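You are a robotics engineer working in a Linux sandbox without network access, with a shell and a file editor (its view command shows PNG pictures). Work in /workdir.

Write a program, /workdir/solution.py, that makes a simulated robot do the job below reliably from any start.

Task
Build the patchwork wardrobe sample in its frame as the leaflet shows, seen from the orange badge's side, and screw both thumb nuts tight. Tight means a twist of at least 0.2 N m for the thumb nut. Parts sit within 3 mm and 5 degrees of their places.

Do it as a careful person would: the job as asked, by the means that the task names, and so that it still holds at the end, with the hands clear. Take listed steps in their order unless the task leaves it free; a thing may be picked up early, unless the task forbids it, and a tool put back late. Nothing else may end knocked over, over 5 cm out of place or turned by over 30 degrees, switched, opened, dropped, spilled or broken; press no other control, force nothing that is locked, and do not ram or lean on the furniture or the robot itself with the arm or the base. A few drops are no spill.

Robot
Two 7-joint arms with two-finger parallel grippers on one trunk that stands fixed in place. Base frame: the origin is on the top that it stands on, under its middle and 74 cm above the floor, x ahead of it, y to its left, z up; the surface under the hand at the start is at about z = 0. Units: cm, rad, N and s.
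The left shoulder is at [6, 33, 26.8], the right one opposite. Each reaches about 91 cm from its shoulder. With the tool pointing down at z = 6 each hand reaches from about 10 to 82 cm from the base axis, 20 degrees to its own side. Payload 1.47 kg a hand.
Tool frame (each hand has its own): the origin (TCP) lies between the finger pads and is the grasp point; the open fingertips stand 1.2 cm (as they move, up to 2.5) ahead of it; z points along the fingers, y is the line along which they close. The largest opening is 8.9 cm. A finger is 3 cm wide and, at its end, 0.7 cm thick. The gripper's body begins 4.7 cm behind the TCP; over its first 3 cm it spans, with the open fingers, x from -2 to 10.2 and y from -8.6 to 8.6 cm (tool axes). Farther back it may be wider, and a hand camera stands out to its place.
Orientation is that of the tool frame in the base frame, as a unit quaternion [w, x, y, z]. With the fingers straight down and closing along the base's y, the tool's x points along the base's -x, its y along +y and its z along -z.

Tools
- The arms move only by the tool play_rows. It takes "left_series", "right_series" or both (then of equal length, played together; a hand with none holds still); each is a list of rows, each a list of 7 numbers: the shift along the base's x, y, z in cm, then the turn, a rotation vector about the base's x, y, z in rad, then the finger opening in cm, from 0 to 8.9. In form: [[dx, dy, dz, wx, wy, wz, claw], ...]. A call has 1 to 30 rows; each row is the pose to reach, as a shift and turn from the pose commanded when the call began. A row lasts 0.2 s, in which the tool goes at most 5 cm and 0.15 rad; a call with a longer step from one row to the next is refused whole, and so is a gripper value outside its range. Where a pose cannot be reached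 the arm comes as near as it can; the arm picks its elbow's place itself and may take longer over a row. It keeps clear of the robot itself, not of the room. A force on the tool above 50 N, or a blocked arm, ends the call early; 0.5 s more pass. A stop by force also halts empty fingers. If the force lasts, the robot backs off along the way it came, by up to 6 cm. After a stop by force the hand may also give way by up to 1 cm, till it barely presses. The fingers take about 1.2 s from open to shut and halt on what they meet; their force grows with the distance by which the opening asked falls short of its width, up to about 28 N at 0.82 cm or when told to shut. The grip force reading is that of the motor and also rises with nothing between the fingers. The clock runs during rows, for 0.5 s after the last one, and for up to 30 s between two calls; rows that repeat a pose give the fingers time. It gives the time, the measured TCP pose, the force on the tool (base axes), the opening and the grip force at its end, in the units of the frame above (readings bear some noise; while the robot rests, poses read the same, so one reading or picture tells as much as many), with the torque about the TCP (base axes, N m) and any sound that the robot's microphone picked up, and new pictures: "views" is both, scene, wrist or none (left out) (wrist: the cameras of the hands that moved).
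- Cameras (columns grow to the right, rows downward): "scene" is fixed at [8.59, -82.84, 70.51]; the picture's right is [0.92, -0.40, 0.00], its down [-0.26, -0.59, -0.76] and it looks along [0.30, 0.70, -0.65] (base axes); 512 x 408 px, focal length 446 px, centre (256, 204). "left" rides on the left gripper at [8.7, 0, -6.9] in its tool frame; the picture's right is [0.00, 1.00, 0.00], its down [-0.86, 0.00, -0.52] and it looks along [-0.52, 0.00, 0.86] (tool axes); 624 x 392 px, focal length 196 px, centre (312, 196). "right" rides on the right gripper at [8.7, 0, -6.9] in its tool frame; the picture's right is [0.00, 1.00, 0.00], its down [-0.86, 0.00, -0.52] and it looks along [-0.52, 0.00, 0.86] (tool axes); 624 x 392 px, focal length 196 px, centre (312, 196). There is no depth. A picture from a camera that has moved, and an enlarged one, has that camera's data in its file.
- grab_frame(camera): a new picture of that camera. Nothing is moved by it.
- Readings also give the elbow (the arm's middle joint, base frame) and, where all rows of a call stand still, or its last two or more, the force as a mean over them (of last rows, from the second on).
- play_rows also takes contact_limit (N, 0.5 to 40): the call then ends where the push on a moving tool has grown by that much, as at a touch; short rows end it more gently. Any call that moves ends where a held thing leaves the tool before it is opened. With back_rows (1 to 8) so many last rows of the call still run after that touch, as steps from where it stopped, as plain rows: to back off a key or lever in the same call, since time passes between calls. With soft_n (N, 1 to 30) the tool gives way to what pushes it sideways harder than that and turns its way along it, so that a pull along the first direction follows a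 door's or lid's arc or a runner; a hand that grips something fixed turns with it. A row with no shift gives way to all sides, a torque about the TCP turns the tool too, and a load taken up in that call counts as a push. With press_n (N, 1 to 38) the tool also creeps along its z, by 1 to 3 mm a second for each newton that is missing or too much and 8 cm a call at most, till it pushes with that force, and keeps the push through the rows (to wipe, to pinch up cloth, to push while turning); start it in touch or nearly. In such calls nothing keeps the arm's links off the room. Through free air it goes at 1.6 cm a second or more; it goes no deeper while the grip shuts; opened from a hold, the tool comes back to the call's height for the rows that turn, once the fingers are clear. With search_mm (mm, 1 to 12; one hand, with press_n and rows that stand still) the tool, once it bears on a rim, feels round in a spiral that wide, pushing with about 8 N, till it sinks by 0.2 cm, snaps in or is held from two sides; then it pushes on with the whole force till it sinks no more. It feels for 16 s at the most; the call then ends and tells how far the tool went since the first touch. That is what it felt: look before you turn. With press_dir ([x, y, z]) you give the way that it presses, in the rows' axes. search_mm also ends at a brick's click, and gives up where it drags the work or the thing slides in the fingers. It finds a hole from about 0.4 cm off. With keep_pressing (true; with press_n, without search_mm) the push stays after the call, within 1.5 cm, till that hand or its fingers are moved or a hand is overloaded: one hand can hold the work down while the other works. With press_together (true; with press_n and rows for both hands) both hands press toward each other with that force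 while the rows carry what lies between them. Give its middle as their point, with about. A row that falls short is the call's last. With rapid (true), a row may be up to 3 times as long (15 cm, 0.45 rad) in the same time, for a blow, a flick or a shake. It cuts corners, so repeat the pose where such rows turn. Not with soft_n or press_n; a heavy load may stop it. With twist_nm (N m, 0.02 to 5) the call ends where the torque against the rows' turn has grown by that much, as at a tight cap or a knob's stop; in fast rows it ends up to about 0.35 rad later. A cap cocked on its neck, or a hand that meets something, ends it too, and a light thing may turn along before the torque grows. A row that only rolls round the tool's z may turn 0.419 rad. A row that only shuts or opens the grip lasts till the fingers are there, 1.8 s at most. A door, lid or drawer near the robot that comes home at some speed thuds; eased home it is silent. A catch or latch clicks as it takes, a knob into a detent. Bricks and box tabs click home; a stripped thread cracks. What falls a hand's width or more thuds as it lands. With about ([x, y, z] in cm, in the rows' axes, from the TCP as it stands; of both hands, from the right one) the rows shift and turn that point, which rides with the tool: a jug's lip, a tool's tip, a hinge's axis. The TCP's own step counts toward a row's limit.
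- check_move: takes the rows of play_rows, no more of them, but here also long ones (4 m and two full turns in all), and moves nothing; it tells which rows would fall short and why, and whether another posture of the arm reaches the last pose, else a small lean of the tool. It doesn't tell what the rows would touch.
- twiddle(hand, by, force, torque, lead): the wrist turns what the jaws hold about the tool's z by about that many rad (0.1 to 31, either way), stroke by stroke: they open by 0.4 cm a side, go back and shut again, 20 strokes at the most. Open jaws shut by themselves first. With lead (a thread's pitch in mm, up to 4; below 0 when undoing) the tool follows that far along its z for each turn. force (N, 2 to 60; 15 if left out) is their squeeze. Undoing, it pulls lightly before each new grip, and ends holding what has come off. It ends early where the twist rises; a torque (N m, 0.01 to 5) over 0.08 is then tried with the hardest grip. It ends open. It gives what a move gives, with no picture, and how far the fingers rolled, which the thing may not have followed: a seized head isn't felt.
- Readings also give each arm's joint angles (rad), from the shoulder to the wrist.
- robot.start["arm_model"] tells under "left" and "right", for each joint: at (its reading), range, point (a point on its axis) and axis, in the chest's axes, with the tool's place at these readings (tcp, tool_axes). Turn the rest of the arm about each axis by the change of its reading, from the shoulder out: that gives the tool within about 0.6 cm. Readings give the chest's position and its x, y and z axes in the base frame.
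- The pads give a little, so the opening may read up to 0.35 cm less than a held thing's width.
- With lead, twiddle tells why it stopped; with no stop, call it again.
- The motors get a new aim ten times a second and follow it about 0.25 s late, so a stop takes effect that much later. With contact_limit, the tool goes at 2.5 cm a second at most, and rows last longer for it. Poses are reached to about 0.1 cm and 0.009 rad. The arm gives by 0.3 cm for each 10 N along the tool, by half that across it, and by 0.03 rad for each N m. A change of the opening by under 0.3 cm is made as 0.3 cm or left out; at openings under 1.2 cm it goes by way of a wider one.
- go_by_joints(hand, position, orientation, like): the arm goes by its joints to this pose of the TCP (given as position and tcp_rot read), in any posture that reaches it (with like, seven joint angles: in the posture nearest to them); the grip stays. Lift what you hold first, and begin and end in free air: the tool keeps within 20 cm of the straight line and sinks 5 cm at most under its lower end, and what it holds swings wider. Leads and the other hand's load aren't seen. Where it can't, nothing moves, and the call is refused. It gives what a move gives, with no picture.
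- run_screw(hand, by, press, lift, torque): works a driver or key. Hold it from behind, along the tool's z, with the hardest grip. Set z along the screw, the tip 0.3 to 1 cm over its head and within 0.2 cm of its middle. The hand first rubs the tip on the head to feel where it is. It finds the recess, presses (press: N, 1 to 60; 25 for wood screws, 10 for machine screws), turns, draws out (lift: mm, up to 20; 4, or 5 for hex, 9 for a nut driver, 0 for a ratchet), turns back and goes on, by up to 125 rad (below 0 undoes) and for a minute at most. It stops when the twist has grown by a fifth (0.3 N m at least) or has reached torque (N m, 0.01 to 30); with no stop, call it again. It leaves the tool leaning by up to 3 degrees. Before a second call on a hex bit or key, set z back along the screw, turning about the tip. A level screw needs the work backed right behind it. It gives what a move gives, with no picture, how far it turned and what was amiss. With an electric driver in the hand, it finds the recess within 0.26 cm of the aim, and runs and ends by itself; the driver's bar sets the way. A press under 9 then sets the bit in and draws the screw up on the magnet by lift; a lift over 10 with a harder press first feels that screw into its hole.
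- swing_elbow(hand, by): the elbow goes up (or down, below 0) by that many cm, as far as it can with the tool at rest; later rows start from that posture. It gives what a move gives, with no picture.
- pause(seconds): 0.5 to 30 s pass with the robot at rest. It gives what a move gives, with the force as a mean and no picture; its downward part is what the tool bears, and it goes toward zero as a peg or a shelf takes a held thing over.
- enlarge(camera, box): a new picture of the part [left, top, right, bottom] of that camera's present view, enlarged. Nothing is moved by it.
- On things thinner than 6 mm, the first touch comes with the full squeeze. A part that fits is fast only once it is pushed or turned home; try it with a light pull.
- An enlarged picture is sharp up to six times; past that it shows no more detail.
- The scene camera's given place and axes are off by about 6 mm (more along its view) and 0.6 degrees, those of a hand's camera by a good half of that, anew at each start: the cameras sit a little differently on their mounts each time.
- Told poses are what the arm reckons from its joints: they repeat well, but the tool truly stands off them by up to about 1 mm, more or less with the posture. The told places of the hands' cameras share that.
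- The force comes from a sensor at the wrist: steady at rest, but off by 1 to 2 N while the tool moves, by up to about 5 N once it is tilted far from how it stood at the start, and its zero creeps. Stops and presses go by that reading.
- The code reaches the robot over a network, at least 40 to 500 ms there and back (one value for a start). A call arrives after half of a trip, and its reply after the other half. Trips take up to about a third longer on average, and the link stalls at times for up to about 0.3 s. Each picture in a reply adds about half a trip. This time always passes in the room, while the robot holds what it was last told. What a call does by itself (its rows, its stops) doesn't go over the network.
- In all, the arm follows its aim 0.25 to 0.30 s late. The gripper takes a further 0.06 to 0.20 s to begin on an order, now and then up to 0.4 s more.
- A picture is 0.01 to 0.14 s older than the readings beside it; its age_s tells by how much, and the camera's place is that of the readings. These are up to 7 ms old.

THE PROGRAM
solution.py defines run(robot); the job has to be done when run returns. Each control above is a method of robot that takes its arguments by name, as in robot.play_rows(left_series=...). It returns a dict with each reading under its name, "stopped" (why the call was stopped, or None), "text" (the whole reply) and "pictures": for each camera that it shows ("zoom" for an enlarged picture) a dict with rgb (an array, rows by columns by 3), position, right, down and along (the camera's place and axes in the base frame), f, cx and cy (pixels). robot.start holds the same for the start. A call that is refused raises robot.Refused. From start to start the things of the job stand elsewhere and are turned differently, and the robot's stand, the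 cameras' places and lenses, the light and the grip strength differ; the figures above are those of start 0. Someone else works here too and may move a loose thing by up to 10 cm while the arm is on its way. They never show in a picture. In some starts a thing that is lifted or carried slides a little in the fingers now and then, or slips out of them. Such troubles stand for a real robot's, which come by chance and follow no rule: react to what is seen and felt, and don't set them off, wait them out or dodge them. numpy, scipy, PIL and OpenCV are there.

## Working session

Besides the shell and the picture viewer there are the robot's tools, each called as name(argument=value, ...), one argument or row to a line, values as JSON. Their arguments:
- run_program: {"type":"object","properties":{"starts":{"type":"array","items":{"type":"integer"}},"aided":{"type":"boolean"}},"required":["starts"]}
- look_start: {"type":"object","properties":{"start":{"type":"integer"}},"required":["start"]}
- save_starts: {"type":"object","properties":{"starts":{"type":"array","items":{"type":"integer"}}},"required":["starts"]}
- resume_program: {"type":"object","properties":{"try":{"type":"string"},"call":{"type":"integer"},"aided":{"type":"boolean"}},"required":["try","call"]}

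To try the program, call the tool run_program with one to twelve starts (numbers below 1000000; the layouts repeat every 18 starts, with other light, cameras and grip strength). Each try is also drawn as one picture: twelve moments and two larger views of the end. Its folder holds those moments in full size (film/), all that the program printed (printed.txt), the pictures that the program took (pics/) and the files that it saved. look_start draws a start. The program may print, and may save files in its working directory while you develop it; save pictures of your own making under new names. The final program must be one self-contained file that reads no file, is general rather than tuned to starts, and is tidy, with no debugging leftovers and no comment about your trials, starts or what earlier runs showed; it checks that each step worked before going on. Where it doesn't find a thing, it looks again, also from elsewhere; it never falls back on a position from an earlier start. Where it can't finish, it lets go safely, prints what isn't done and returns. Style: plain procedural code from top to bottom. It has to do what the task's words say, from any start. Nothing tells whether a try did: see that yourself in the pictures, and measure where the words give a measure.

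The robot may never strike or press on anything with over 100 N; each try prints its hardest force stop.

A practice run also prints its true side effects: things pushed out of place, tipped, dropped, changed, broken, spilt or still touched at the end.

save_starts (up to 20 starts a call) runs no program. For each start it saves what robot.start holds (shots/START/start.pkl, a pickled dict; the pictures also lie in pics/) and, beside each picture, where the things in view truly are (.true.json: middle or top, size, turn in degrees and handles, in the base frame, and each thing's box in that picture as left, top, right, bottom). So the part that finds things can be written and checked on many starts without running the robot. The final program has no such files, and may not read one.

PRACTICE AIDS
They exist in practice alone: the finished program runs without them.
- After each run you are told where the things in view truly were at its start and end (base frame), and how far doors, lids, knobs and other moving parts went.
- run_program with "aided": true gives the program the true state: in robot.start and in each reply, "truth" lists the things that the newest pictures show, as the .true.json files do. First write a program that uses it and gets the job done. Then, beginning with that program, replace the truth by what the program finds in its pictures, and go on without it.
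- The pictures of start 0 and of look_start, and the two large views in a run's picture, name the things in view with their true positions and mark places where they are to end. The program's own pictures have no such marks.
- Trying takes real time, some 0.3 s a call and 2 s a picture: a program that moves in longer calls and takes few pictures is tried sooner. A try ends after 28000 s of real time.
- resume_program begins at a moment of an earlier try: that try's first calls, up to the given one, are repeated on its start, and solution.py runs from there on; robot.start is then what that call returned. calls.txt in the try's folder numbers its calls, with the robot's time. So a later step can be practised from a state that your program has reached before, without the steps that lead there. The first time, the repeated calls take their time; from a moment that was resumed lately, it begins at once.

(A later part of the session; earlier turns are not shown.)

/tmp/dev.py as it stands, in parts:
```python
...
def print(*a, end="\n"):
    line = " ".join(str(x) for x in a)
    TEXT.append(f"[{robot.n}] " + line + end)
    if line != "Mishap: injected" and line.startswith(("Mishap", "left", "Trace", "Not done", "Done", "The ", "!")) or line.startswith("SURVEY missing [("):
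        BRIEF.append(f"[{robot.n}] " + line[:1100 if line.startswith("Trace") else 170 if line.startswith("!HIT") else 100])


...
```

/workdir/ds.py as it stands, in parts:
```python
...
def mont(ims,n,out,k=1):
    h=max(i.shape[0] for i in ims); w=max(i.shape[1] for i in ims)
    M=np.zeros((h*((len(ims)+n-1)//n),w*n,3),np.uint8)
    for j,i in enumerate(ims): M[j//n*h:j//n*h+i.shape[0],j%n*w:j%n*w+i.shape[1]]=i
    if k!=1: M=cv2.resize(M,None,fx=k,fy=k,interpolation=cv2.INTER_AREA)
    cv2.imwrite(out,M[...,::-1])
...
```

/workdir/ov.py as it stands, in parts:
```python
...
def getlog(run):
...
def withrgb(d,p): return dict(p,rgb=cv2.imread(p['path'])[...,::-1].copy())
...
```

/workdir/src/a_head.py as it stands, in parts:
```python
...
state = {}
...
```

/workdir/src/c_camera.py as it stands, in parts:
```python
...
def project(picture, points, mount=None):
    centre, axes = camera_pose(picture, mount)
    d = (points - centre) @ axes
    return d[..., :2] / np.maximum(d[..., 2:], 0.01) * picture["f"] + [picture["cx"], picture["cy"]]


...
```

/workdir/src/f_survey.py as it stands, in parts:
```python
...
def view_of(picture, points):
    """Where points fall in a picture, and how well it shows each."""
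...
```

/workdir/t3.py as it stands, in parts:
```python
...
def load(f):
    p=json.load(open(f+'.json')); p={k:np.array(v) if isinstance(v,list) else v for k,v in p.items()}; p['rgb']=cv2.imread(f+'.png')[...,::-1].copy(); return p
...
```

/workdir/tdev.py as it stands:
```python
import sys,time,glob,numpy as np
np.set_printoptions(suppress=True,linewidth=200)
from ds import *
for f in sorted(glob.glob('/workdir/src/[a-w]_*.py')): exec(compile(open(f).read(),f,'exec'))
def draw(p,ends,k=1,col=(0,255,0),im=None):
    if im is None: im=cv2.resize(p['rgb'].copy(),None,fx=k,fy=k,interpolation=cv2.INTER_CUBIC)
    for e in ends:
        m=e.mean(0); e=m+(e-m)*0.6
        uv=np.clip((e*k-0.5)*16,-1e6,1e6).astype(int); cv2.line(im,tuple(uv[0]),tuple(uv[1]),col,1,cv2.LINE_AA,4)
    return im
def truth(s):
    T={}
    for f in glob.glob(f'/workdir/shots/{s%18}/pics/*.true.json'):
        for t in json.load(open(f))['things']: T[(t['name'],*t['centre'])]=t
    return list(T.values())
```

```bash
cd /workdir; cat src/f_survey.py
```

```text
# ---------------------------------------------------------------- finding things

CELL = 0.25
# Top faces against the table's colour, as logarithms: red - green, green - blue, green; and how far these vary.
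COLOURS = {"white": ([0.12, 0.11, 0.53], [0.08, 0.08, 0.2]), "dark": ([0.12, 0.12, -0.12], [0.08, 0.08, 0.2]),
           "red": ([0.39, 0.16, 0.17], [0.08, 0.08, 0.25]), "brown": ([0.36, 0.42, -0.05], [0.08, 0.1, 0.25]),
           "brass": ([0.28, 0.62, 0.3], [0.15, 0.2, 0.35]), "metal": ([0.1, 0.1, 0.5], [0.1, 0.1, 0.3]),
           "black": ([0.14, 0.2, -0.6], [0.12, 0.2, 0.4]), "stand": ([0.13, 0.12, -1.3], [0.08, 0.08, 0.4])}


def look_round(shift):
    """Enlarged pictures of the whole table, from nine places over each hand's half."""
    pictures = []
    for hand in HANDS:
        park(OTHER[hand])
        relax(hand)
        for radius, azimuth in ((30, 1.6), (30, 0.8), (30, 0), (30, -0.7), (28, -1.3),
                                (52, -0.55), (51, -0.1), (52, 0.35), (52, 0.9)):
            azimuth = SIDE[hand] * (azimuth + shift)
            travel(hand, (around(hand, radius, azimuth, 38.0), pointing_down(azimuth)))
            for box in ([0, 0, 352, 221], [272, 0, 624, 221]):
                pictures.append(keep_picture(hand, robot.enlarge(camera=hand, box=box)["pictures"]["zoom"]))
    return pictures


def find_badge(pictures):
    """The middle of the orange badge, or None."""
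    found = []
    for picture in pictures:
        red, green, blue = np.moveaxis(picture["rgb"].astype(float), 2, 0)
        orange = ((red > 1.5 * green) & (red > 1.8 * blue) & (red > 110)).astype(np.uint8)
        orange = cv2.morphologyEx(orange, cv2.MORPH_CLOSE, np.ones((7, 7), np.uint8))
        for contour in cv2.findContours(orange, cv2.RETR_EXTERNAL, cv2.CHAIN_APPROX_NONE)[0]:
            if len(contour) > 40:
                points = np.float32([on_plane(picture, pixel + 0.5, 1.7)[:2] for pixel in contour[::2, 0]])
                middle, sides, _ = cv2.minAreaRect(points)
                found.append((abs(max(sides) - 14) + 3 * abs(min(sides) - 2), *middle, direction_of(points)))
    return min(found)[1:] if found and min(found)[0] < 3.0 else None


def direction_of(points):
    """The direction square to a row of points that leads away from the robot."""
    x, y = np.linalg.svd(points - points.mean(0), full_matrices=False)[2][1]
    return np.arctan(y / x)


def viewpoint(hand, target, bearing, height):
    """A pose in reach from which the camera, about that high and towards the bearing, looks at the target."""
    axes = pointing_down(bearing)
    sight = axes @ [-np.sin(0.36), 0, np.cos(0.36)]
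    position = target + sight * (height - target[2]) / sight[2] - axes @ CAMERA
    radius, azimuth = polar(hand, position)
    position = around(hand, np.clip(radius, 27, farthest(position[2]) - 6), azimuth, position[2])
    for _ in range(3):
        ray = target - position - axes @ CAMERA
        axes = turn(shortest_turn(sight, ray / np.linalg.norm(ray))) @ pointing_down(bearing)
    return position, axes


def calibrate(hand, badge, pictures):
    """Finds how the hand's camera sits on its mount, and the frame's place as this arm reckons it."""
    def outline(figures, picture):
        return placed(picture.get("shape", base), [*figures[6:8], 0], figures[8])

    def mount(figures, picture):
        return figures[:6]

    base, yaw = frame_base(), badge[2]
    middle = np.r_[badge[:2], 0] + 3 * heading(yaw)
    park(OTHER[hand])
    relax(hand)
    bases, posts = [], []
    for roll in (-2.1, -0.7, 0.7, 2.1):
        travel(hand, viewpoint(hand, middle + 2 * UP, polar(hand, middle)[1] + roll, 41.0))
        bases += zoom_pictures(hand, placed(cube([-1, 0, 3], [9, 18, 3]), middle, yaw), 4.0)
        for side in (-1, 1):
            box = placed(cube([0, 1.5 * BAY_PITCH * side, POST_TOP], [3, 3, 1]), middle, yaw)
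            posts += [dict(picture, shape=post_top(side)) for picture in zoom_pictures(hand, box)]
    spread = np.array([0.4, 0.4, 0.8, 0.008, 0.008, 0.008, 2, 2, 0.1])
    figures, _ = fit_outline(bases, outline, np.r_[np.zeros(6), middle[:2], yaw], spread,
                             [(2.0, 0.4), (1.0, 0.25), (0.4, 0.15)], True, mount)
    figures, _ = fit_outline(bases + posts + [p for p in pictures if p["hand"] == hand], outline, figures, spread,
                             [(1.0, 0.2), (0.5, 0.12), (0.1, 0.1), (0, 0.1)], True, mount)
    share = fit_outline(bases, outline, figures, spread / 100, [(0, 0.15)], True, mount)[1]
    print("CAL", hand, figures.round(3), round(share, 2))  # DEV
    if share > 0.6:
        state["mount"][hand], state["frame"][hand] = figures[:6], (np.r_[figures[6:8], 0], figures[8])
    check(hand in state["frame"], "the frame was not seen clearly")


def view_of(picture, points):
    """Where points fall in a picture, and how well it shows each."""
    pixels = project(picture, points)
    ray = points - picture["position"]
    distance = np.linalg.norm(ray, axis=-1)
    above_fingers = ray @ picture["told"][:, 1] < 0.13 * ray @ picture["told"][:, 2]
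    weight = np.clip(-ray[..., 2] / distance, 0, 1) ** 2 * np.minimum(50 / distance, 1.3) ** 2
    return pixels, (weight * (in_view(picture, pixels) & above_fingers)).astype(np.float32)


def seen_from_above(picture, points):
    """The picture's colours (as logarithms) at a grid of points, and how well it shows each."""
    pixels, weight = view_of(picture, points)
    return np.log(sample(picture["rgb"].astype(np.float32), pixels) + 10), weight


def edge_field(pictures, grid):
    """How well the pictures agree on edges in the grid's plane, as doubled directions in complex numbers."""
    total, weights = np.zeros(grid.shape[:2], np.complex64), np.full(grid.shape[:2], 0.6)
    for picture in pictures:
        rows, columns = np.nonzero(seen_from_above(picture, grid[::8, ::8])[1] > 0.05)
        if len(rows):
            part = np.s_[8 * rows.min():8 * rows.max() + 8, 8 * columns.min():8 * columns.max() + 8]
            colours, weight = seen_from_above(picture, grid[part])
            doubled = ((cv2.Scharr(colours, -1, 0, 1) + 1j * cv2.Scharr(colours, -1, 1, 0)) ** 2).sum(2)
            total[part] += weight * doubled / (cv2.dilate(np.abs(doubled), np.ones((3, 3))) + 3.0)
            weights[part] += weight
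    return total / weights


def face_pattern(length, width):
    """Strokes with weights: where a top face has edges, and where it has none."""
    x, y = length / 2, width / 2
    if length == width < 3:
        pieces = [(ring(0, 0, 0, x - 0.03), 1.0), (ring(0, 0, 0, x + 0.8), -0.3)]
    elif length == width:
        pieces = [(oblong(-x, x, -y, y, 0, CELL), 1.0)]
    else:
        pieces = [(strokes([[-x, 0, 0], [x, 0, 0]], CELL), -0.35)]
        for s in (-1, 1):
            pieces += [(strokes([[-x, s * y, 0], [x, s * y, 0]], CELL), 0.35),
                       (strokes([[s * x, -0.7 * y, 0], [s * x, 0.7 * y, 0]], 0.2), 0.15)]
            pieces += [(strokes([[t * (x + 0.5), s * y, 0], [t * (x + 2), s * y, 0]], CELL), -0.08) for t in (-1, 1)]
    return np.concatenate([p for p, _ in pieces]), np.concatenate([np.full(len(p), w / len(p)) for p, w in pieces])


def best_matches(field, grid, length, width, bonus):
    """The likeliest places (score, position, angle) of a top face in the edge field."""
    shape, weights = face_pattern(length, width)
    spectrum = fft.fft2(field.astype(np.complex64))
    best, best_angle = np.full(field.shape, -9.0), np.zeros(field.shape)
    for angle in np.arange(0, np.pi if length > width else np.pi / 2, 0.5 / length):
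        ends = placed(shape, 0, angle)[..., :2]
        corner, rest = np.divmod(ends.mean(1) / CELL, 1)
        along = ends[:, 1] - ends[:, 0]
        wanted = -weights * np.exp(2j * np.arctan2(along[:, 1], along[:, 0]))
        kernel = np.zeros(field.shape, np.complex64)
        for step in ([0, 0], [0, 1], [1, 0], [1, 1]):
            np.add.at(kernel, tuple((corner + step).astype(int).T), wanted * np.abs(1 - rest - step).prod(1))
        score = fft.ifft2(spectrum * np.conj(fft.fft2(kernel))).real
        best_angle[score > best] = angle
        best = np.maximum(best, score)
    best += bonus
    peaks = zip(*np.nonzero(best == ndimage.maximum_filter(best, 9)))
    return [(best[at], grid[at].astype(float), best_angle[at]) for at in sorted(peaks, key=lambda at: -best[at])[:25]]


def face_colour(pictures, points, table):
    values = []
    for picture in pictures:
        colours, weight = seen_from_above(picture, points[None])
        values += list(colours[weight > 0.15] - table[picture["hand"]])
    red, green, blue = np.percentile(values, 25, axis=0) if values else (9, 0, 9)
    return np.array([red - green, green - blue, green])


def looks_bare(colours):
    """Whether colours, taken against the table's, are those of the table."""
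    return (colours @ [-1, 0, 1] > -0.17) & (np.abs(colours[..., 1] + 0.05) < 0.45)


def bare_table(pictures, grid):
    """The share of the views that show bare table at each point of the grid, and the table's colour in each camera."""
    views = [(picture["hand"], *seen_from_above(picture, grid)) for picture in pictures]
    table = {}
    for hand in HANDS:
        colours = np.concatenate([c[w > 0.1] for h, c, w in views if h == hand])
        blueness = colours[:, 2] - colours[:, 0]
        table[hand] = np.median(colours[blueness > np.percentile(blueness, 30)], axis=0)
    bare = sum(w * looks_bare(c - table[h]) for h, c, w in views)
    return bare / (0.02 + sum(w for _, _, w in views)), table


def dark_squares(pictures, grid, table):
    """How much each point of the grid looks like the middle of a stile's dark stand."""
    views = [(table[picture["hand"]], *seen_from_above(picture, grid)) for picture in pictures]
    dark = sum(w * (c[..., 1] < usual[1] - 0.8) for usual, c, w in views) / (0.02 + sum(w for _, _, w in views))
    return ndimage.uniform_filter(dark, int(5 / CELL) + 1) - ndimage.uniform_filter(dark, int(11 / CELL) + 1)


def find_easel(bare, grid):
    """Boxes that step up the leaflet's easel, whose front edge is sought on the table behind the frame."""
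    corners = cv2.convexHull(cv2.findNonZero(np.uint8(ndimage.binary_opening(bare > 0.6, np.ones((9, 9))))))
    covered = (1 - bare) * cv2.fillConvexPoly(np.zeros_like(bare), corners, 1)
    found = []
    for yaw in np.arange(-0.5, 0.5, 0.04):
        x, y, _ = np.moveaxis((grid[:101, :101] - grid[50, 50]) @ turn(yaw * UP), 2, 0)
        inside = (abs(x - 4) < 4) & (abs(y) < 21)
        rim = (abs(x - 2.5) < 5.5) & (abs(y) < 24) & ~inside
        score = cv2.filter2D(covered, -1, inside / inside.sum() - rim / rim.sum(), borderType=cv2.BORDER_CONSTANT)
        score *= grid[..., 0] > state["frame"]["right"][0][0] + 5
        found.append((score.max(), yaw, *grid.reshape(-1, 3)[score.argmax()]))
    _, yaw, *front = max(found)
    return [(front + 9.5 * heading(yaw) + EASEL_TOP * (rise + 1 / 6) * UP, yaw, 9.5 * (1 - rise), 21.0)
            for rise in np.arange(6) / 6]


def apart(one, other):
    """Whether two faces lie far enough from each other to be those of two things."""
    lines = [placed(np.linspace([-0.5, 0, 0], [0.5, 0, 0], 20) * (thing["face"][0] - thing["face"][1]),
                    thing["position"], thing["angle"])[:, :2] for thing in (one, other)]
    return np.linalg.norm(lines[0][:, None] - lines[1], axis=2).min() > 0.4 * (1 + one["face"][1] + other["face"][1])


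def resting_ways(kind):
    """How a part may be met: (length and width of the face that shows, its height, how it rests)."""
    length, width, height = SIZE[kind]
    if kind == "stile":
        return [((6.0, 6.0), STAND_FLOOR, "stand")]
    return [((length, width), height, "table")] + [((length, width), height + RACK_FLOOR, "rack")] * (kind in PANELS)


def in_robot(position):
    return np.hypot(*position[:2]) < 5.0 or any(polar(hand, position)[0] < 6.5 for hand in HANDS)


def could_be_there(position):
    """Whether a further part may be at this place: not in the frame, the easel, the robot or what is known already."""
    taken = [frame_box(4.5, 20.0)] + state["easel"][:1] + [(p, 0.0, 4.0, 4.0) for p, _ in state["empty stands"]]
    taken += [box_round(part["kind"], part["pose"]) for part in state["parts"]]
    return clearance(position[None] * [1, 1, 0], taken) > 0 and not in_robot(position)


def table_grid(cell):
    """Points that cover the table round the frame, row by row."""
    across = np.arange(-64, 64, cell) + state["frame"]["right"][0][1]
    return np.float32(np.meshgrid(np.arange(-10, 80, cell), across, [0], indexing="ij"))[..., 0].transpose(1, 2, 0)


def on_map(field, points):
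    """The values of a map of the table at these points."""
    corner = [-10, state["frame"]["right"][0][1] - 64]
    return ndimage.map_coordinates(field, ((points[:, :2] - corner) / (2 * CELL)).T, output=float, order=1)


def open_table(points):
    """How far the bare table reaches round each point."""
    return on_map(state["room"], points)


def map_table(pictures):
    """Notes the table's colour and far edge, the easel, and where the table is bare; forgets parts that have gone."""
    grid = table_grid(2 * CELL)
    state["bare"], state["table"] = bare_table(pictures, grid)
    state["easel"] = find_easel(state["bare"], grid)
    state["room"] = ndimage.distance_transform_edt(np.pad(state["bare"][1:-1, 1:-1] > 0.4, 1)) * 2 * CELL
    state["far edge"] = grid[ndimage.binary_opening(state["bare"] > 0.5, np.ones((9, 9)))][:, 0].max()
    state["free spots"] = grid[::6, ::6][state["room"][::6, ::6] > 5.0]
    for part in state["parts"]:
        corners = corners_of(part["kind"], part["pose"], -0.25)
        lowest = corners[corners[:, 2] < 0.6]
        if len(lowest) > 3 and on_map(state["bare"], np.linspace(lowest, lowest[::-1], 5).reshape(-1, 3)).mean() > 0.7:
            print("!GONE", part["kind"], part["pose"][0].round())  # DEV
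            forget(part)


def find_parts(pictures, wanted):
    """Those of the wanted parts, each given as (kind, colour), that stand as they were laid out."""
    grid, bare, table = table_grid(CELL), state["bare"], state["table"]
    wide = np.float32(ndimage.binary_opening(bare < 0.25, np.ones((9, 9))))
    choices = []
    for kind in {kind for kind, _ in wanted}:
        for (length, width), height, rest in resting_ways(kind):
            level = grid + np.float32(height * UP)
            inside = np.linspace([-0.4 * length, 0, 0], [0.4 * length, 0, 0], 9)
            if length == width:
                inside = ring(0, 0, 0, 0.3 * length)[:, 0]
            outside = oblong(-length / 2 - 1, length / 2 + 1, -width / 2 - 1.6, width / 2 + 1.6, 0, 1.0)[:, 0]
            bonus = 0.6 * dark_squares(pictures, level, table) - 0.05 if rest == "stand" else 0
            for score, position, angle in best_matches(edge_field(pictures, level), level, length, width, bonus):
                if not could_be_there(position):
                    continue
                points = placed(inside, position, angle)
                if rest == "rack":
                    doubt = 0.6 - on_map(wide, points).mean()
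                else:
                    around_it = on_map(bare, placed(outside, position, angle)).mean()
                    doubt = max(0.55 - around_it, on_map(bare, points).mean() - 0.5)
                colour = face_colour(pictures, points, table)
                for name in {name for k, name in wanted if k == kind}:
                    usual, spread = COLOURS["stand" if rest == "stand" else name]
                    odd = np.linalg.norm((colour - usual) / spread) - 1
                    choices.append(dict(kind=kind, colour=name, position=position, angle=angle, rest=rest,
                                        face=(length, width), score=score - max(doubt, 0) - 0.1 * max(odd, 0)))
                    choices[-1]["dev"] = (round(doubt, 2), colour.round(2), round(odd, 1))  # DEV
    parts, missing = [], list(wanted)
    for part in sorted(choices, key=lambda part: -part["score"]):
        name = part["kind"], part["colour"]
        if part["score"] > 0.2 and name in missing and all(apart(part, other) for other in parts):
            missing.remove(name)
            parts.append(part)
    state["choices"] = choices  # DEV
    for part in parts:
        part["pose"] = part["position"] + SIZE["stile"][2] * (part["rest"] == "stand") * UP, turn(part["angle"] * UP)
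    return parts
```

```bash
cd /workdir; ls runs/040_start183 runs/040_start183/film | head -40; grep -E "GONE" runs/040_start183/dev.txt; python3 - <<'E'
import pickle,numpy as np
np.set_printoptions(suppress=True)
L=pickle.load(open('runs/040_start183/log.pkl','rb')); S=[e for e in L if e['tag']=='step']
print([(p['kind'],p['pose'][0].round(1)) for p in S[0]['state']['parts'] if p['kind']=='strip'])
E
python3 - <<'E'
import sys; sys.argv=['x']
sys.path.insert(0,'/workdir')
from ov import *
d,L=getlog('040_start183')
e=[e for e in L if e['tag']=='find_parts' and 2050<e['call']<2110][0]
state.update(e['state'])
ims=[]
pt=np.array([[5.25,-2.03,1.2]])
ps=sorted(e['pictures'],key=lambda p:-view_of(withrgb(d,p),pt)[1][0])[:4]
for p in ps:
    p=withrgb(d,p); im=p['rgb'].copy(); c=project(p,pt)[0].astype(int); cv2.circle(im,tuple(int(v) for v in c),4,(255,0,0),-1); ims.append(im)
mont(ims,2,'/tmp/a.png',.8)
E
```

```text
runs/040_start183:
calls.txt
dev.txt
film
film.png
log.pkl
pics
printed.txt
solution.py

runs/040_start183/film:
00_0s.png
01_82s.png
02_205s.png
03_407s.png
04_770s.png
05_1059s.png
06_1453s.png
07_1999s.png
08_2735s.png
09_3192s.png
10_3726s.png
11_4178s.png
[897] !GONE strip [24. -7.  1.]
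[1816] !GONE strip [15. -2.  1.]
[('strip', array([17. , -2.5,  1.2])), ('strip', array([52.5, -3.8,  1.2])), ('strip', array([23.8, -6.8,  1.2])), ('strip', array([20.5, 11. ,  1.2])), ('strip', array([14.2, 10.2,  1.2])), ('strip', array([ 11.2, -15.5,   1.2]))]
```

View /tmp/a.png

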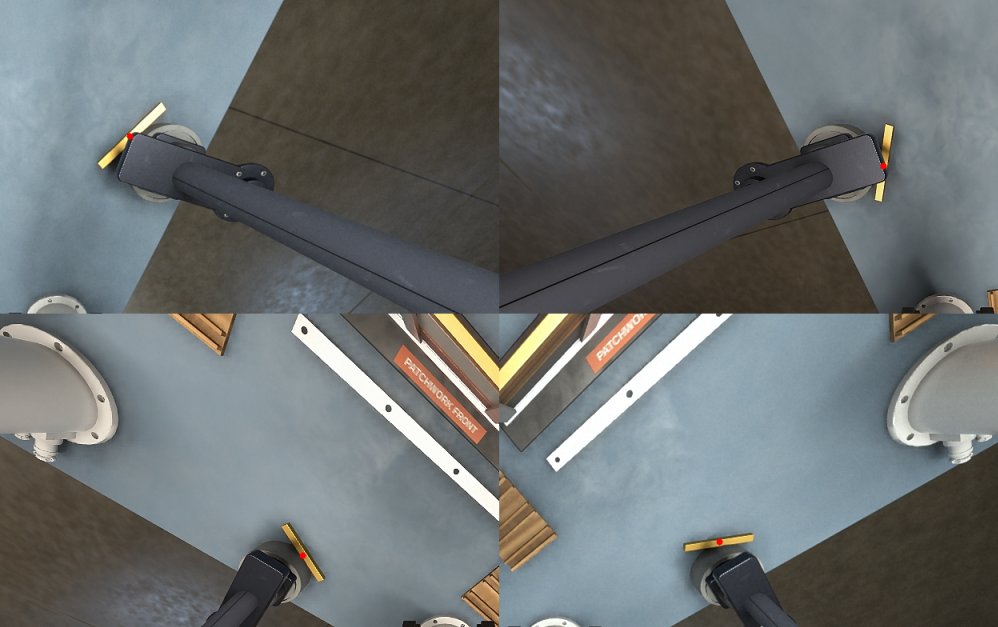

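```bash
cd /workdir; grep -v -E "CANNOT|ELBOW|like" runs/040_start176/dev.txt | awk -F'[][]' '$2>=720 && $2<=830' | cut -c1-220; echo; grep -v -E "CANNOT|ELBOW|like" runs/040_start181/dev.txt | awk -F'[][]' '$2>=395 && $2<=500' | cut -c1-220; grep -E "^ *(736|737|738)\b" runs/040_start176/calls.txt | cut -c1-400; grep -E "^ *(413|414|415)\b" runs/040_start181/calls.txt | cut -c1-400
```

```text
[728] ! SEARCH tall [35.4 11.6  2. ] [-0.    1.    0.08] 0.85 0.0
[730] ! DRAG tall right 0.0 [35.4 11.6  5. ] [-5.7 -5.7  0. ] 0.8
[734] PART fallen tall [-0.29  0.02  0.05] [ 0.   -0.02  0.  ] 0.85
[736]   down -0.01 [0.1  0.01] [0.1, 0.3, 1.1] stopped in row 10 (right hand): the force on the tool changed by as mu
[737] !HIT ['play', 'play', 'move', 'drag_out', 'do_one'] right [32.23, 8.67, 4.68] ight hand): the force on the tool passed its limit at 50 N ( [20.61, -24.39, 51.29]
[809] ! SEARCH tall [32.7  8.9  1.7] [-0.03  0.95  0.32] 0.82 0.0
[811] ! DRAG tall right 0.0 [32.9  8.8  4.6] [-0. -8.  0.] 1.4
[815] PART fallen tall [-0.19  0.06 -0.02] [0.   0.01 0.  ] 0.91
[817]   down 0.13 [0.09 0.01] [0.5, 0.1, 0.7] stopped in row 10 (right hand): the force on the tool changed by as mu

[397] HELD medium [ 0.013 -0.157 -0.036 -0.012 -0.003  0.   ] 0.87 0.97
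[398] FRAME [ 0.01 -0.05] 1.0
[401]   level [-0.2, -0.1, -0.2] None
[403]   down -0.02 [-0.02 -0.01] [0.5, -0.4, -0.5] None
[407] SEATED -0.15 1.0
[408] ! DRAG medium right 0.0 [29.6 12.1  5. ] [-7.4 -3.1  0. ] -0.3
[411] PART fallen medium [-0.09 -0.22  0.09] [-0.   -0.01  0.  ] 0.95
[413]   down -0.01 [0.   0.06] [-0.7, -0.3, 0.8] stopped in row 11 (right hand): the force on the tool changed by as mu
[414] !HIT ['play', 'play', 'move', 'drag_out', 'do_one'] right [22.4, 9.06, 4.16] ight hand): the force on the tool passed its limit at 50 N ( [9.19, -20.61, 53.7]
[475] UNWIND right [-0.642, -0.237, -0.803, 1.649, -0.175, 1.655, 0.152] None
[498] ! SEARCH medium [23.6 10.   1.1] [-0.    0.95  0.3 ] 0.61 0.0
736 1189.5 s play_rows
737 1193.2 s play_rows
738 1194.6 s play_rows
413 796.0 s play_rows
414 802.4 s play_rows
415 804.1 s play_rows
```

```bash
cd /workdir; grep -E "DRAG|SEARCH|PLAN|Mishap" runs/040_start176/dev.txt | awk -F'[][]' '$2>=640' | cut -c1-110 | head -24; echo; grep -E "DRAG|SEARCH|PLAN|Mishap" runs/040_start189/dev.txt | cut -c1-110 | tail -60 | head -44
```

```text
[649] ! SEARCH tall [38.6 11.4  5. ] [-0.    0.01 -1.  ] 0.75 0.0
[651] ! DRAG tall right 0.0 [38.2 11.4 10.9] [-4.  0.  0.] 0.7
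[728] ! SEARCH tall [35.4 11.6  2. ] [-0.    1.    0.08] 0.85 0.0
[730] ! DRAG tall right 0.0 [35.4 11.6  5. ] [-5.7 -5.7  0. ] 0.8
[809] ! SEARCH tall [32.7  8.9  1.7] [-0.03  0.95  0.32] 0.82 0.0
[811] ! DRAG tall right 0.0 [32.9  8.8  4.6] [-0. -8.  0.] 1.4
[890] ! SEARCH tall [32.8  1.4  1.5] [ 0.02 -0.97  0.26] 0.87 0.0
[893] ! DRAG tall left 0.0 [32.9  1.3  4.5] [-0. -4.  0.] 1.7
[970] ! SEARCH tall [32.4 -1.5  1.4] [ 0.02 -0.97  0.25] 0.87 0.0
[973] ! DRAG tall left 0.0 [32.6 -1.5  4.4] [-0. -8.  0.] 1.6
[1052] ! SEARCH tall [32.3 -9.3  1.4] [ 0.02  0.98 -0.22] 0.85 0.0
[1057] ! DRAG tall left 0.0 [32.4 -9.3  4.3] [-0. -8.  0.] 1.4
[1135] ! SEARCH tall [ 32.4 -15.8   1.2] [ 0.01  0.98 -0.19] 0.81 0.0
[1138] ! DRAG tall left 0.0 [ 32.5 -15.8   4.2] [-0. -4.  0.] 1.8
[1218] ! SEARCH tall [ 32.4 -19.7   1.2] [-0.01  0.98  0.2 ] 0.79 0.0
[1221] ! DRAG tall left 0.0 [ 32.5 -19.7   4.2] [0. 8. 0.] 1.7
[1299] ! SEARCH tall [ 32.3 -11.7   1.3] [-0.02  0.98  0.21] 0.88 0.0
[1302] ! DRAG tall left 0.0 [ 32.4 -11.7   4.3] [-0. -8.  0.] 1.5
[1380] ! SEARCH tall [ 32.4 -19.6   1.2] [ 0.02  0.98 -0.18] 0.83 0.0
[1385] ! DRAG tall left 0.0 [ 32.5 -19.6   4.1] [0. 8. 0.] 1.9
[1464] ! SEARCH tall [ 32.4 -11.5   1.3] [-0.01  0.98  0.21] 0.89 0.0

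[1436] ! SEARCH low [44.7  4.1  0.5] [ 0. -1. -0.] 0.99 0.0
[1438] !PLAN ('tall', 'white', 0) right [10.7  7.6  0.5] 0.6 hand_over 2630.8
[1472] PLAN ('tall', 'white', 0) right [44.  -5.   6.8] 0.9 set_in 2711.5
[1497] !PLAN ('low', 'brown', -1) left [44.1  5.3  0.5] 0.6 hand_over 2770.5
[1529] PLAN ('low', 'brown', -1) right [44.  -5.   2.8] 1.0 set_in 2842.9
[1539] Mishap: injected
[1619] ! SEARCH low [ 24.1 -11.1   0.5] [-0. -1. -0.] 0.68 0.15
[1628] ! SEARCH low [ 17.1 -29.2   1.2] [ 0.08 -1.    0.04] 0.63 0.0
[1637] ! SEARCH low [ 46.3 -13.9   0.5] [-0.    0.95 -0.31] 0.54 0.7
[1657] !PLAN ('low', 'brown', -1) right [ 15.7 -29.1   1.2] 4.3 lay_down 3043.2
[1665] Mishap: the low is not in the fingers
[1745] ! SEARCH low [ 24.1 -11.2   0.4] [ 0. -1.  0.] 0.67 0.15
[1754] ! SEARCH low [ 17.1 -29.1   1.2] [ 0.08 -1.    0.05] 0.61 0.0
[1768] ! SEARCH low [ 16.6 -29.4   1. ] [0.   1.   0.04] 0.59 0.0
[1789] !PLAN ('low', 'brown', -1) right [ 15.7 -29.1   1.2] 5.2 lay_down 3263.2
[1793] Mishap: the low is not where it was seen
[1873] ! SEARCH low [ 24.1 -11.2   0.4] [-0. -1. -0.] 0.64 0.15
[1882] ! SEARCH low [ 17.  -29.2   1. ] [ 0.04 -1.    0.01] 0.61 0.1
[1896] ! SEARCH low [ 16.6 -30.    0.1] [ 0.   -1.   -0.04] 0.52 0.1
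[1909] ! SEARCH low [ 26.7 -29.4   0.8] [-0.02 -0.99  0.13] 0.54 0.0
[1921] ! SEARCH low [ 24.2 -11.3   0.5] [-0.  1.  0.] 0.83 0.15
[1922] ! DRAG low left 0.0 [ 23.9 -11.3   3.6] [0. 8. 0.] 2.8
[1996] ! SEARCH low [24.2 -3.2  0.5] [-0. -1. -0.] 0.76 0.15
[2005] ! SEARCH low [ 17.1 -29.2   1. ] [ 0.04 -1.    0.01] 0.63 0.1
[2028] ! SEARCH low [24.1 -3.   0.5] [-0. -1.  0.] 0.55 0.15
[2029] ! DRAG low right 0.0 [23.8 -3.2  3.5] [0. 8. 0.] 2.9
[2111] ! SEARCH low [24.1  4.8  0.5] [ 0.  1. -0.] 0.72 0.15
[2120] ! SEARCH low [ 17.1 -29.2   1.2] [ 0.07 -1.    0.  ] 0.63 0.1
[2135] ! SEARCH low [24.2  4.7  0.5] [-0.  1.  0.] 0.73 0.15
[2150] ! SEARCH low [24.1  4.8  0.5] [-0.  1.  0.] 0.73 0.15
[2160] ! SEARCH low [24.1  4.8  0.5] [-0.  1. -0.] 0.75 0.15
[2175] ! SEARCH low [36.7 26.8  0.3] [0. 1. 0.] 0.47 0.0
[2188] ! SEARCH low [ 26.6 -29.8   1.1] [ 0.01 -1.   -0.02] 0.58 0.0
[2200] ! SEARCH low [24.1  4.8  0.5] [-0.  1.  0.] 0.79 0.15
[2201] ! DRAG low right 0.0 [23.7  4.8  3.6] [-0. -8.  0.] 2.8
[2276] ! SEARCH low [24.2 -3.3  0.5] [0. 1. 0.] 0.86 0.15
[2279] ! DRAG low right 0.0 [23.9 -3.3  3.6] [0. 8. 0.] 3.1
[2364] ! SEARCH low [24.1  4.9  0.5] [-0. -1. -0.] 0.71 0.15
[2373] ! SEARCH low [ 17.1 -29.2   1.3] [ 0.12 -0.99  0.06] 0.6 0.1
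[2386] ! SEARCH low [24.2  4.8  0.5] [-0. -1.  0.] 0.85 0.15
[2389] ! DRAG low right 0.0 [23.9  4.8  3.5] [-0. -8.  0.] 3.3
[2467] ! SEARCH low [24.2 -3.2  0.5] [-0. -1. -0.] 0.77 0.15
[2478] ! SEARCH low [ 17.  -29.1   0.8] [ 0.05 -1.    0.02] 0.65 0.1
[2490] ! SEARCH low [24.  -3.1  0.5] [ 0. -1.  0.] 0.64 0.15
```

```bash
cd /workdir; for r in runs/039_*; do echo $r; grep -E "SEARCH|not where|not in the fing|DRAG" $r/dev.txt | cut -c1-100 | head -14; done | head -70; grep -c "True" runs/040_*/dev.txt;  grep -h -A1 "like.*True" runs/040_start1{76,81,83}/dev.txt | grep SEARCH | cut -c1-90 | head -20
```

```text
runs/039_start164
runs/039_start165
runs/039_start167
[239] Mishap: the strip is not where it was seen
[321] ! SEARCH strip [21.7 10.1  0.6] [-0. -0.  1.] 0.61 0.0
[347] ! SEARCH strip [21.7 10.2  0.5] [-0.   -1.   -0.08] 0.57 0.0
[361] ! SEARCH strip [21.9 10.3  0.6] [-0. -0.  1.] 0.8 0.0
[509] ! SEARCH strip [ 14.1 -12.7   0.4] [ 0. -1. -0.] 0.87 0.0
runs/039_start170
[306] Mishap: the strip is not where it was seen
[379] ! SEARCH strip [59.3 12.7  0.6] [-0.  0.  1.] 0.75 0.0
runs/039_start172
runs/039_start173
[581] Mishap: the strip is not where it was seen
[666] ! SEARCH strip [10.5  8.5  0.6] [-0.  0.  1.] 0.75 0.0
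runs/039_start174
[449] ! SEARCH medium [ 19.4 -14.2   1.6] [ 0.2  -0.98 -0.  ] 0.79 0.0
[623] ! SEARCH strip [14.5  0.8  0.6] [-0. -0.  1.] 0.81 0.0
[727] Mishap: the tall is not where it was seen
[806] ! SEARCH tall [ 24.7 -20.    4. ] [ 0.   -0.21 -0.98] 0.73 0.1
[826] ! SEARCH tall [ 24.7 -20.    4. ] [0.   0.21 0.98] 0.72 0.1
[846] ! SEARCH tall [ 24.7 -20.    3.9] [-0.    0.21 -0.98] 0.72 0.1
runs/039_start176
[305] ! SEARCH medium [34.5  9.5  2.2] [ 0. -0. -1.] 0.88 0.0
[513] ! SEARCH tall [ 32.2 -31.7   4. ] [-0.    0.01  1.  ] 0.88 0.0
[734] ! SEARCH strip [38.6 10.8  2.2] [ 0.01 -0.04  1.  ] 0.57 0.0
[748] ! SEARCH strip [28.9 27.8  1.4] [-0.24 -0.93 -0.28] 0.51 0.11
[774] ! SEARCH strip [ 2.  -3.8  6.5] [-0.93  0.18  0.32] 0.42 1.0
[789] ! SEARCH strip [38.7 10.8  2.1] [-0.01  0.02 -1.  ] 0.52 0.0
[802] ! SEARCH strip [38.6 10.8  2.3] [-0.02 -0.01 -1.  ] 0.53 0.0
[815] ! SEARCH strip [38.6 10.8  2.1] [-0.01 -0.01 -1.  ] 0.58 0.0
[828] ! SEARCH strip [38.6 10.8  2.2] [-0.01 -0.01 -1.  ] 0.54 0.0
[842] ! SEARCH strip [38.3 28.2  0. ] [0.01 1.   0.05] 0.55 0.11
[855] ! SEARCH strip [38.5 28.2  0.7] [-0.    0.86 -0.51] 0.6 0.12
[869] ! SEARCH strip [43.  29.4  0.6] [ 0. -0.  1.] 0.53 0.09
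[967] ! SEARCH strip [ 14.3 -22.2   0.6] [-0.  0.  1.] 0.94 0.0
runs/039_start177
[592] ! SEARCH tall [ 37.8 -13.4   1.9] [ 0.  1. -0.] 0.89 0.0
runs/039_start178
[333] ! SEARCH strip [11.9  1.5  0.5] [0. 0. 1.] 0.66 0.0
[344] ! SEARCH strip [11.9  1.5  0.5] [-0. -0. -1.] 0.64 0.0
[358] ! SEARCH strip [12.2  1.7  0.5] [ 0. -1.  0.] 0.71 0.0
[447] ! SEARCH strip [ 31.5 -14.9   1.8] [-0.01 -1.   -0.04] 0.77 0.0
runs/040_start176/dev.txt:2
runs/040_start181/dev.txt:2
runs/040_start183/dev.txt:2
runs/040_start189/dev.txt:50
```

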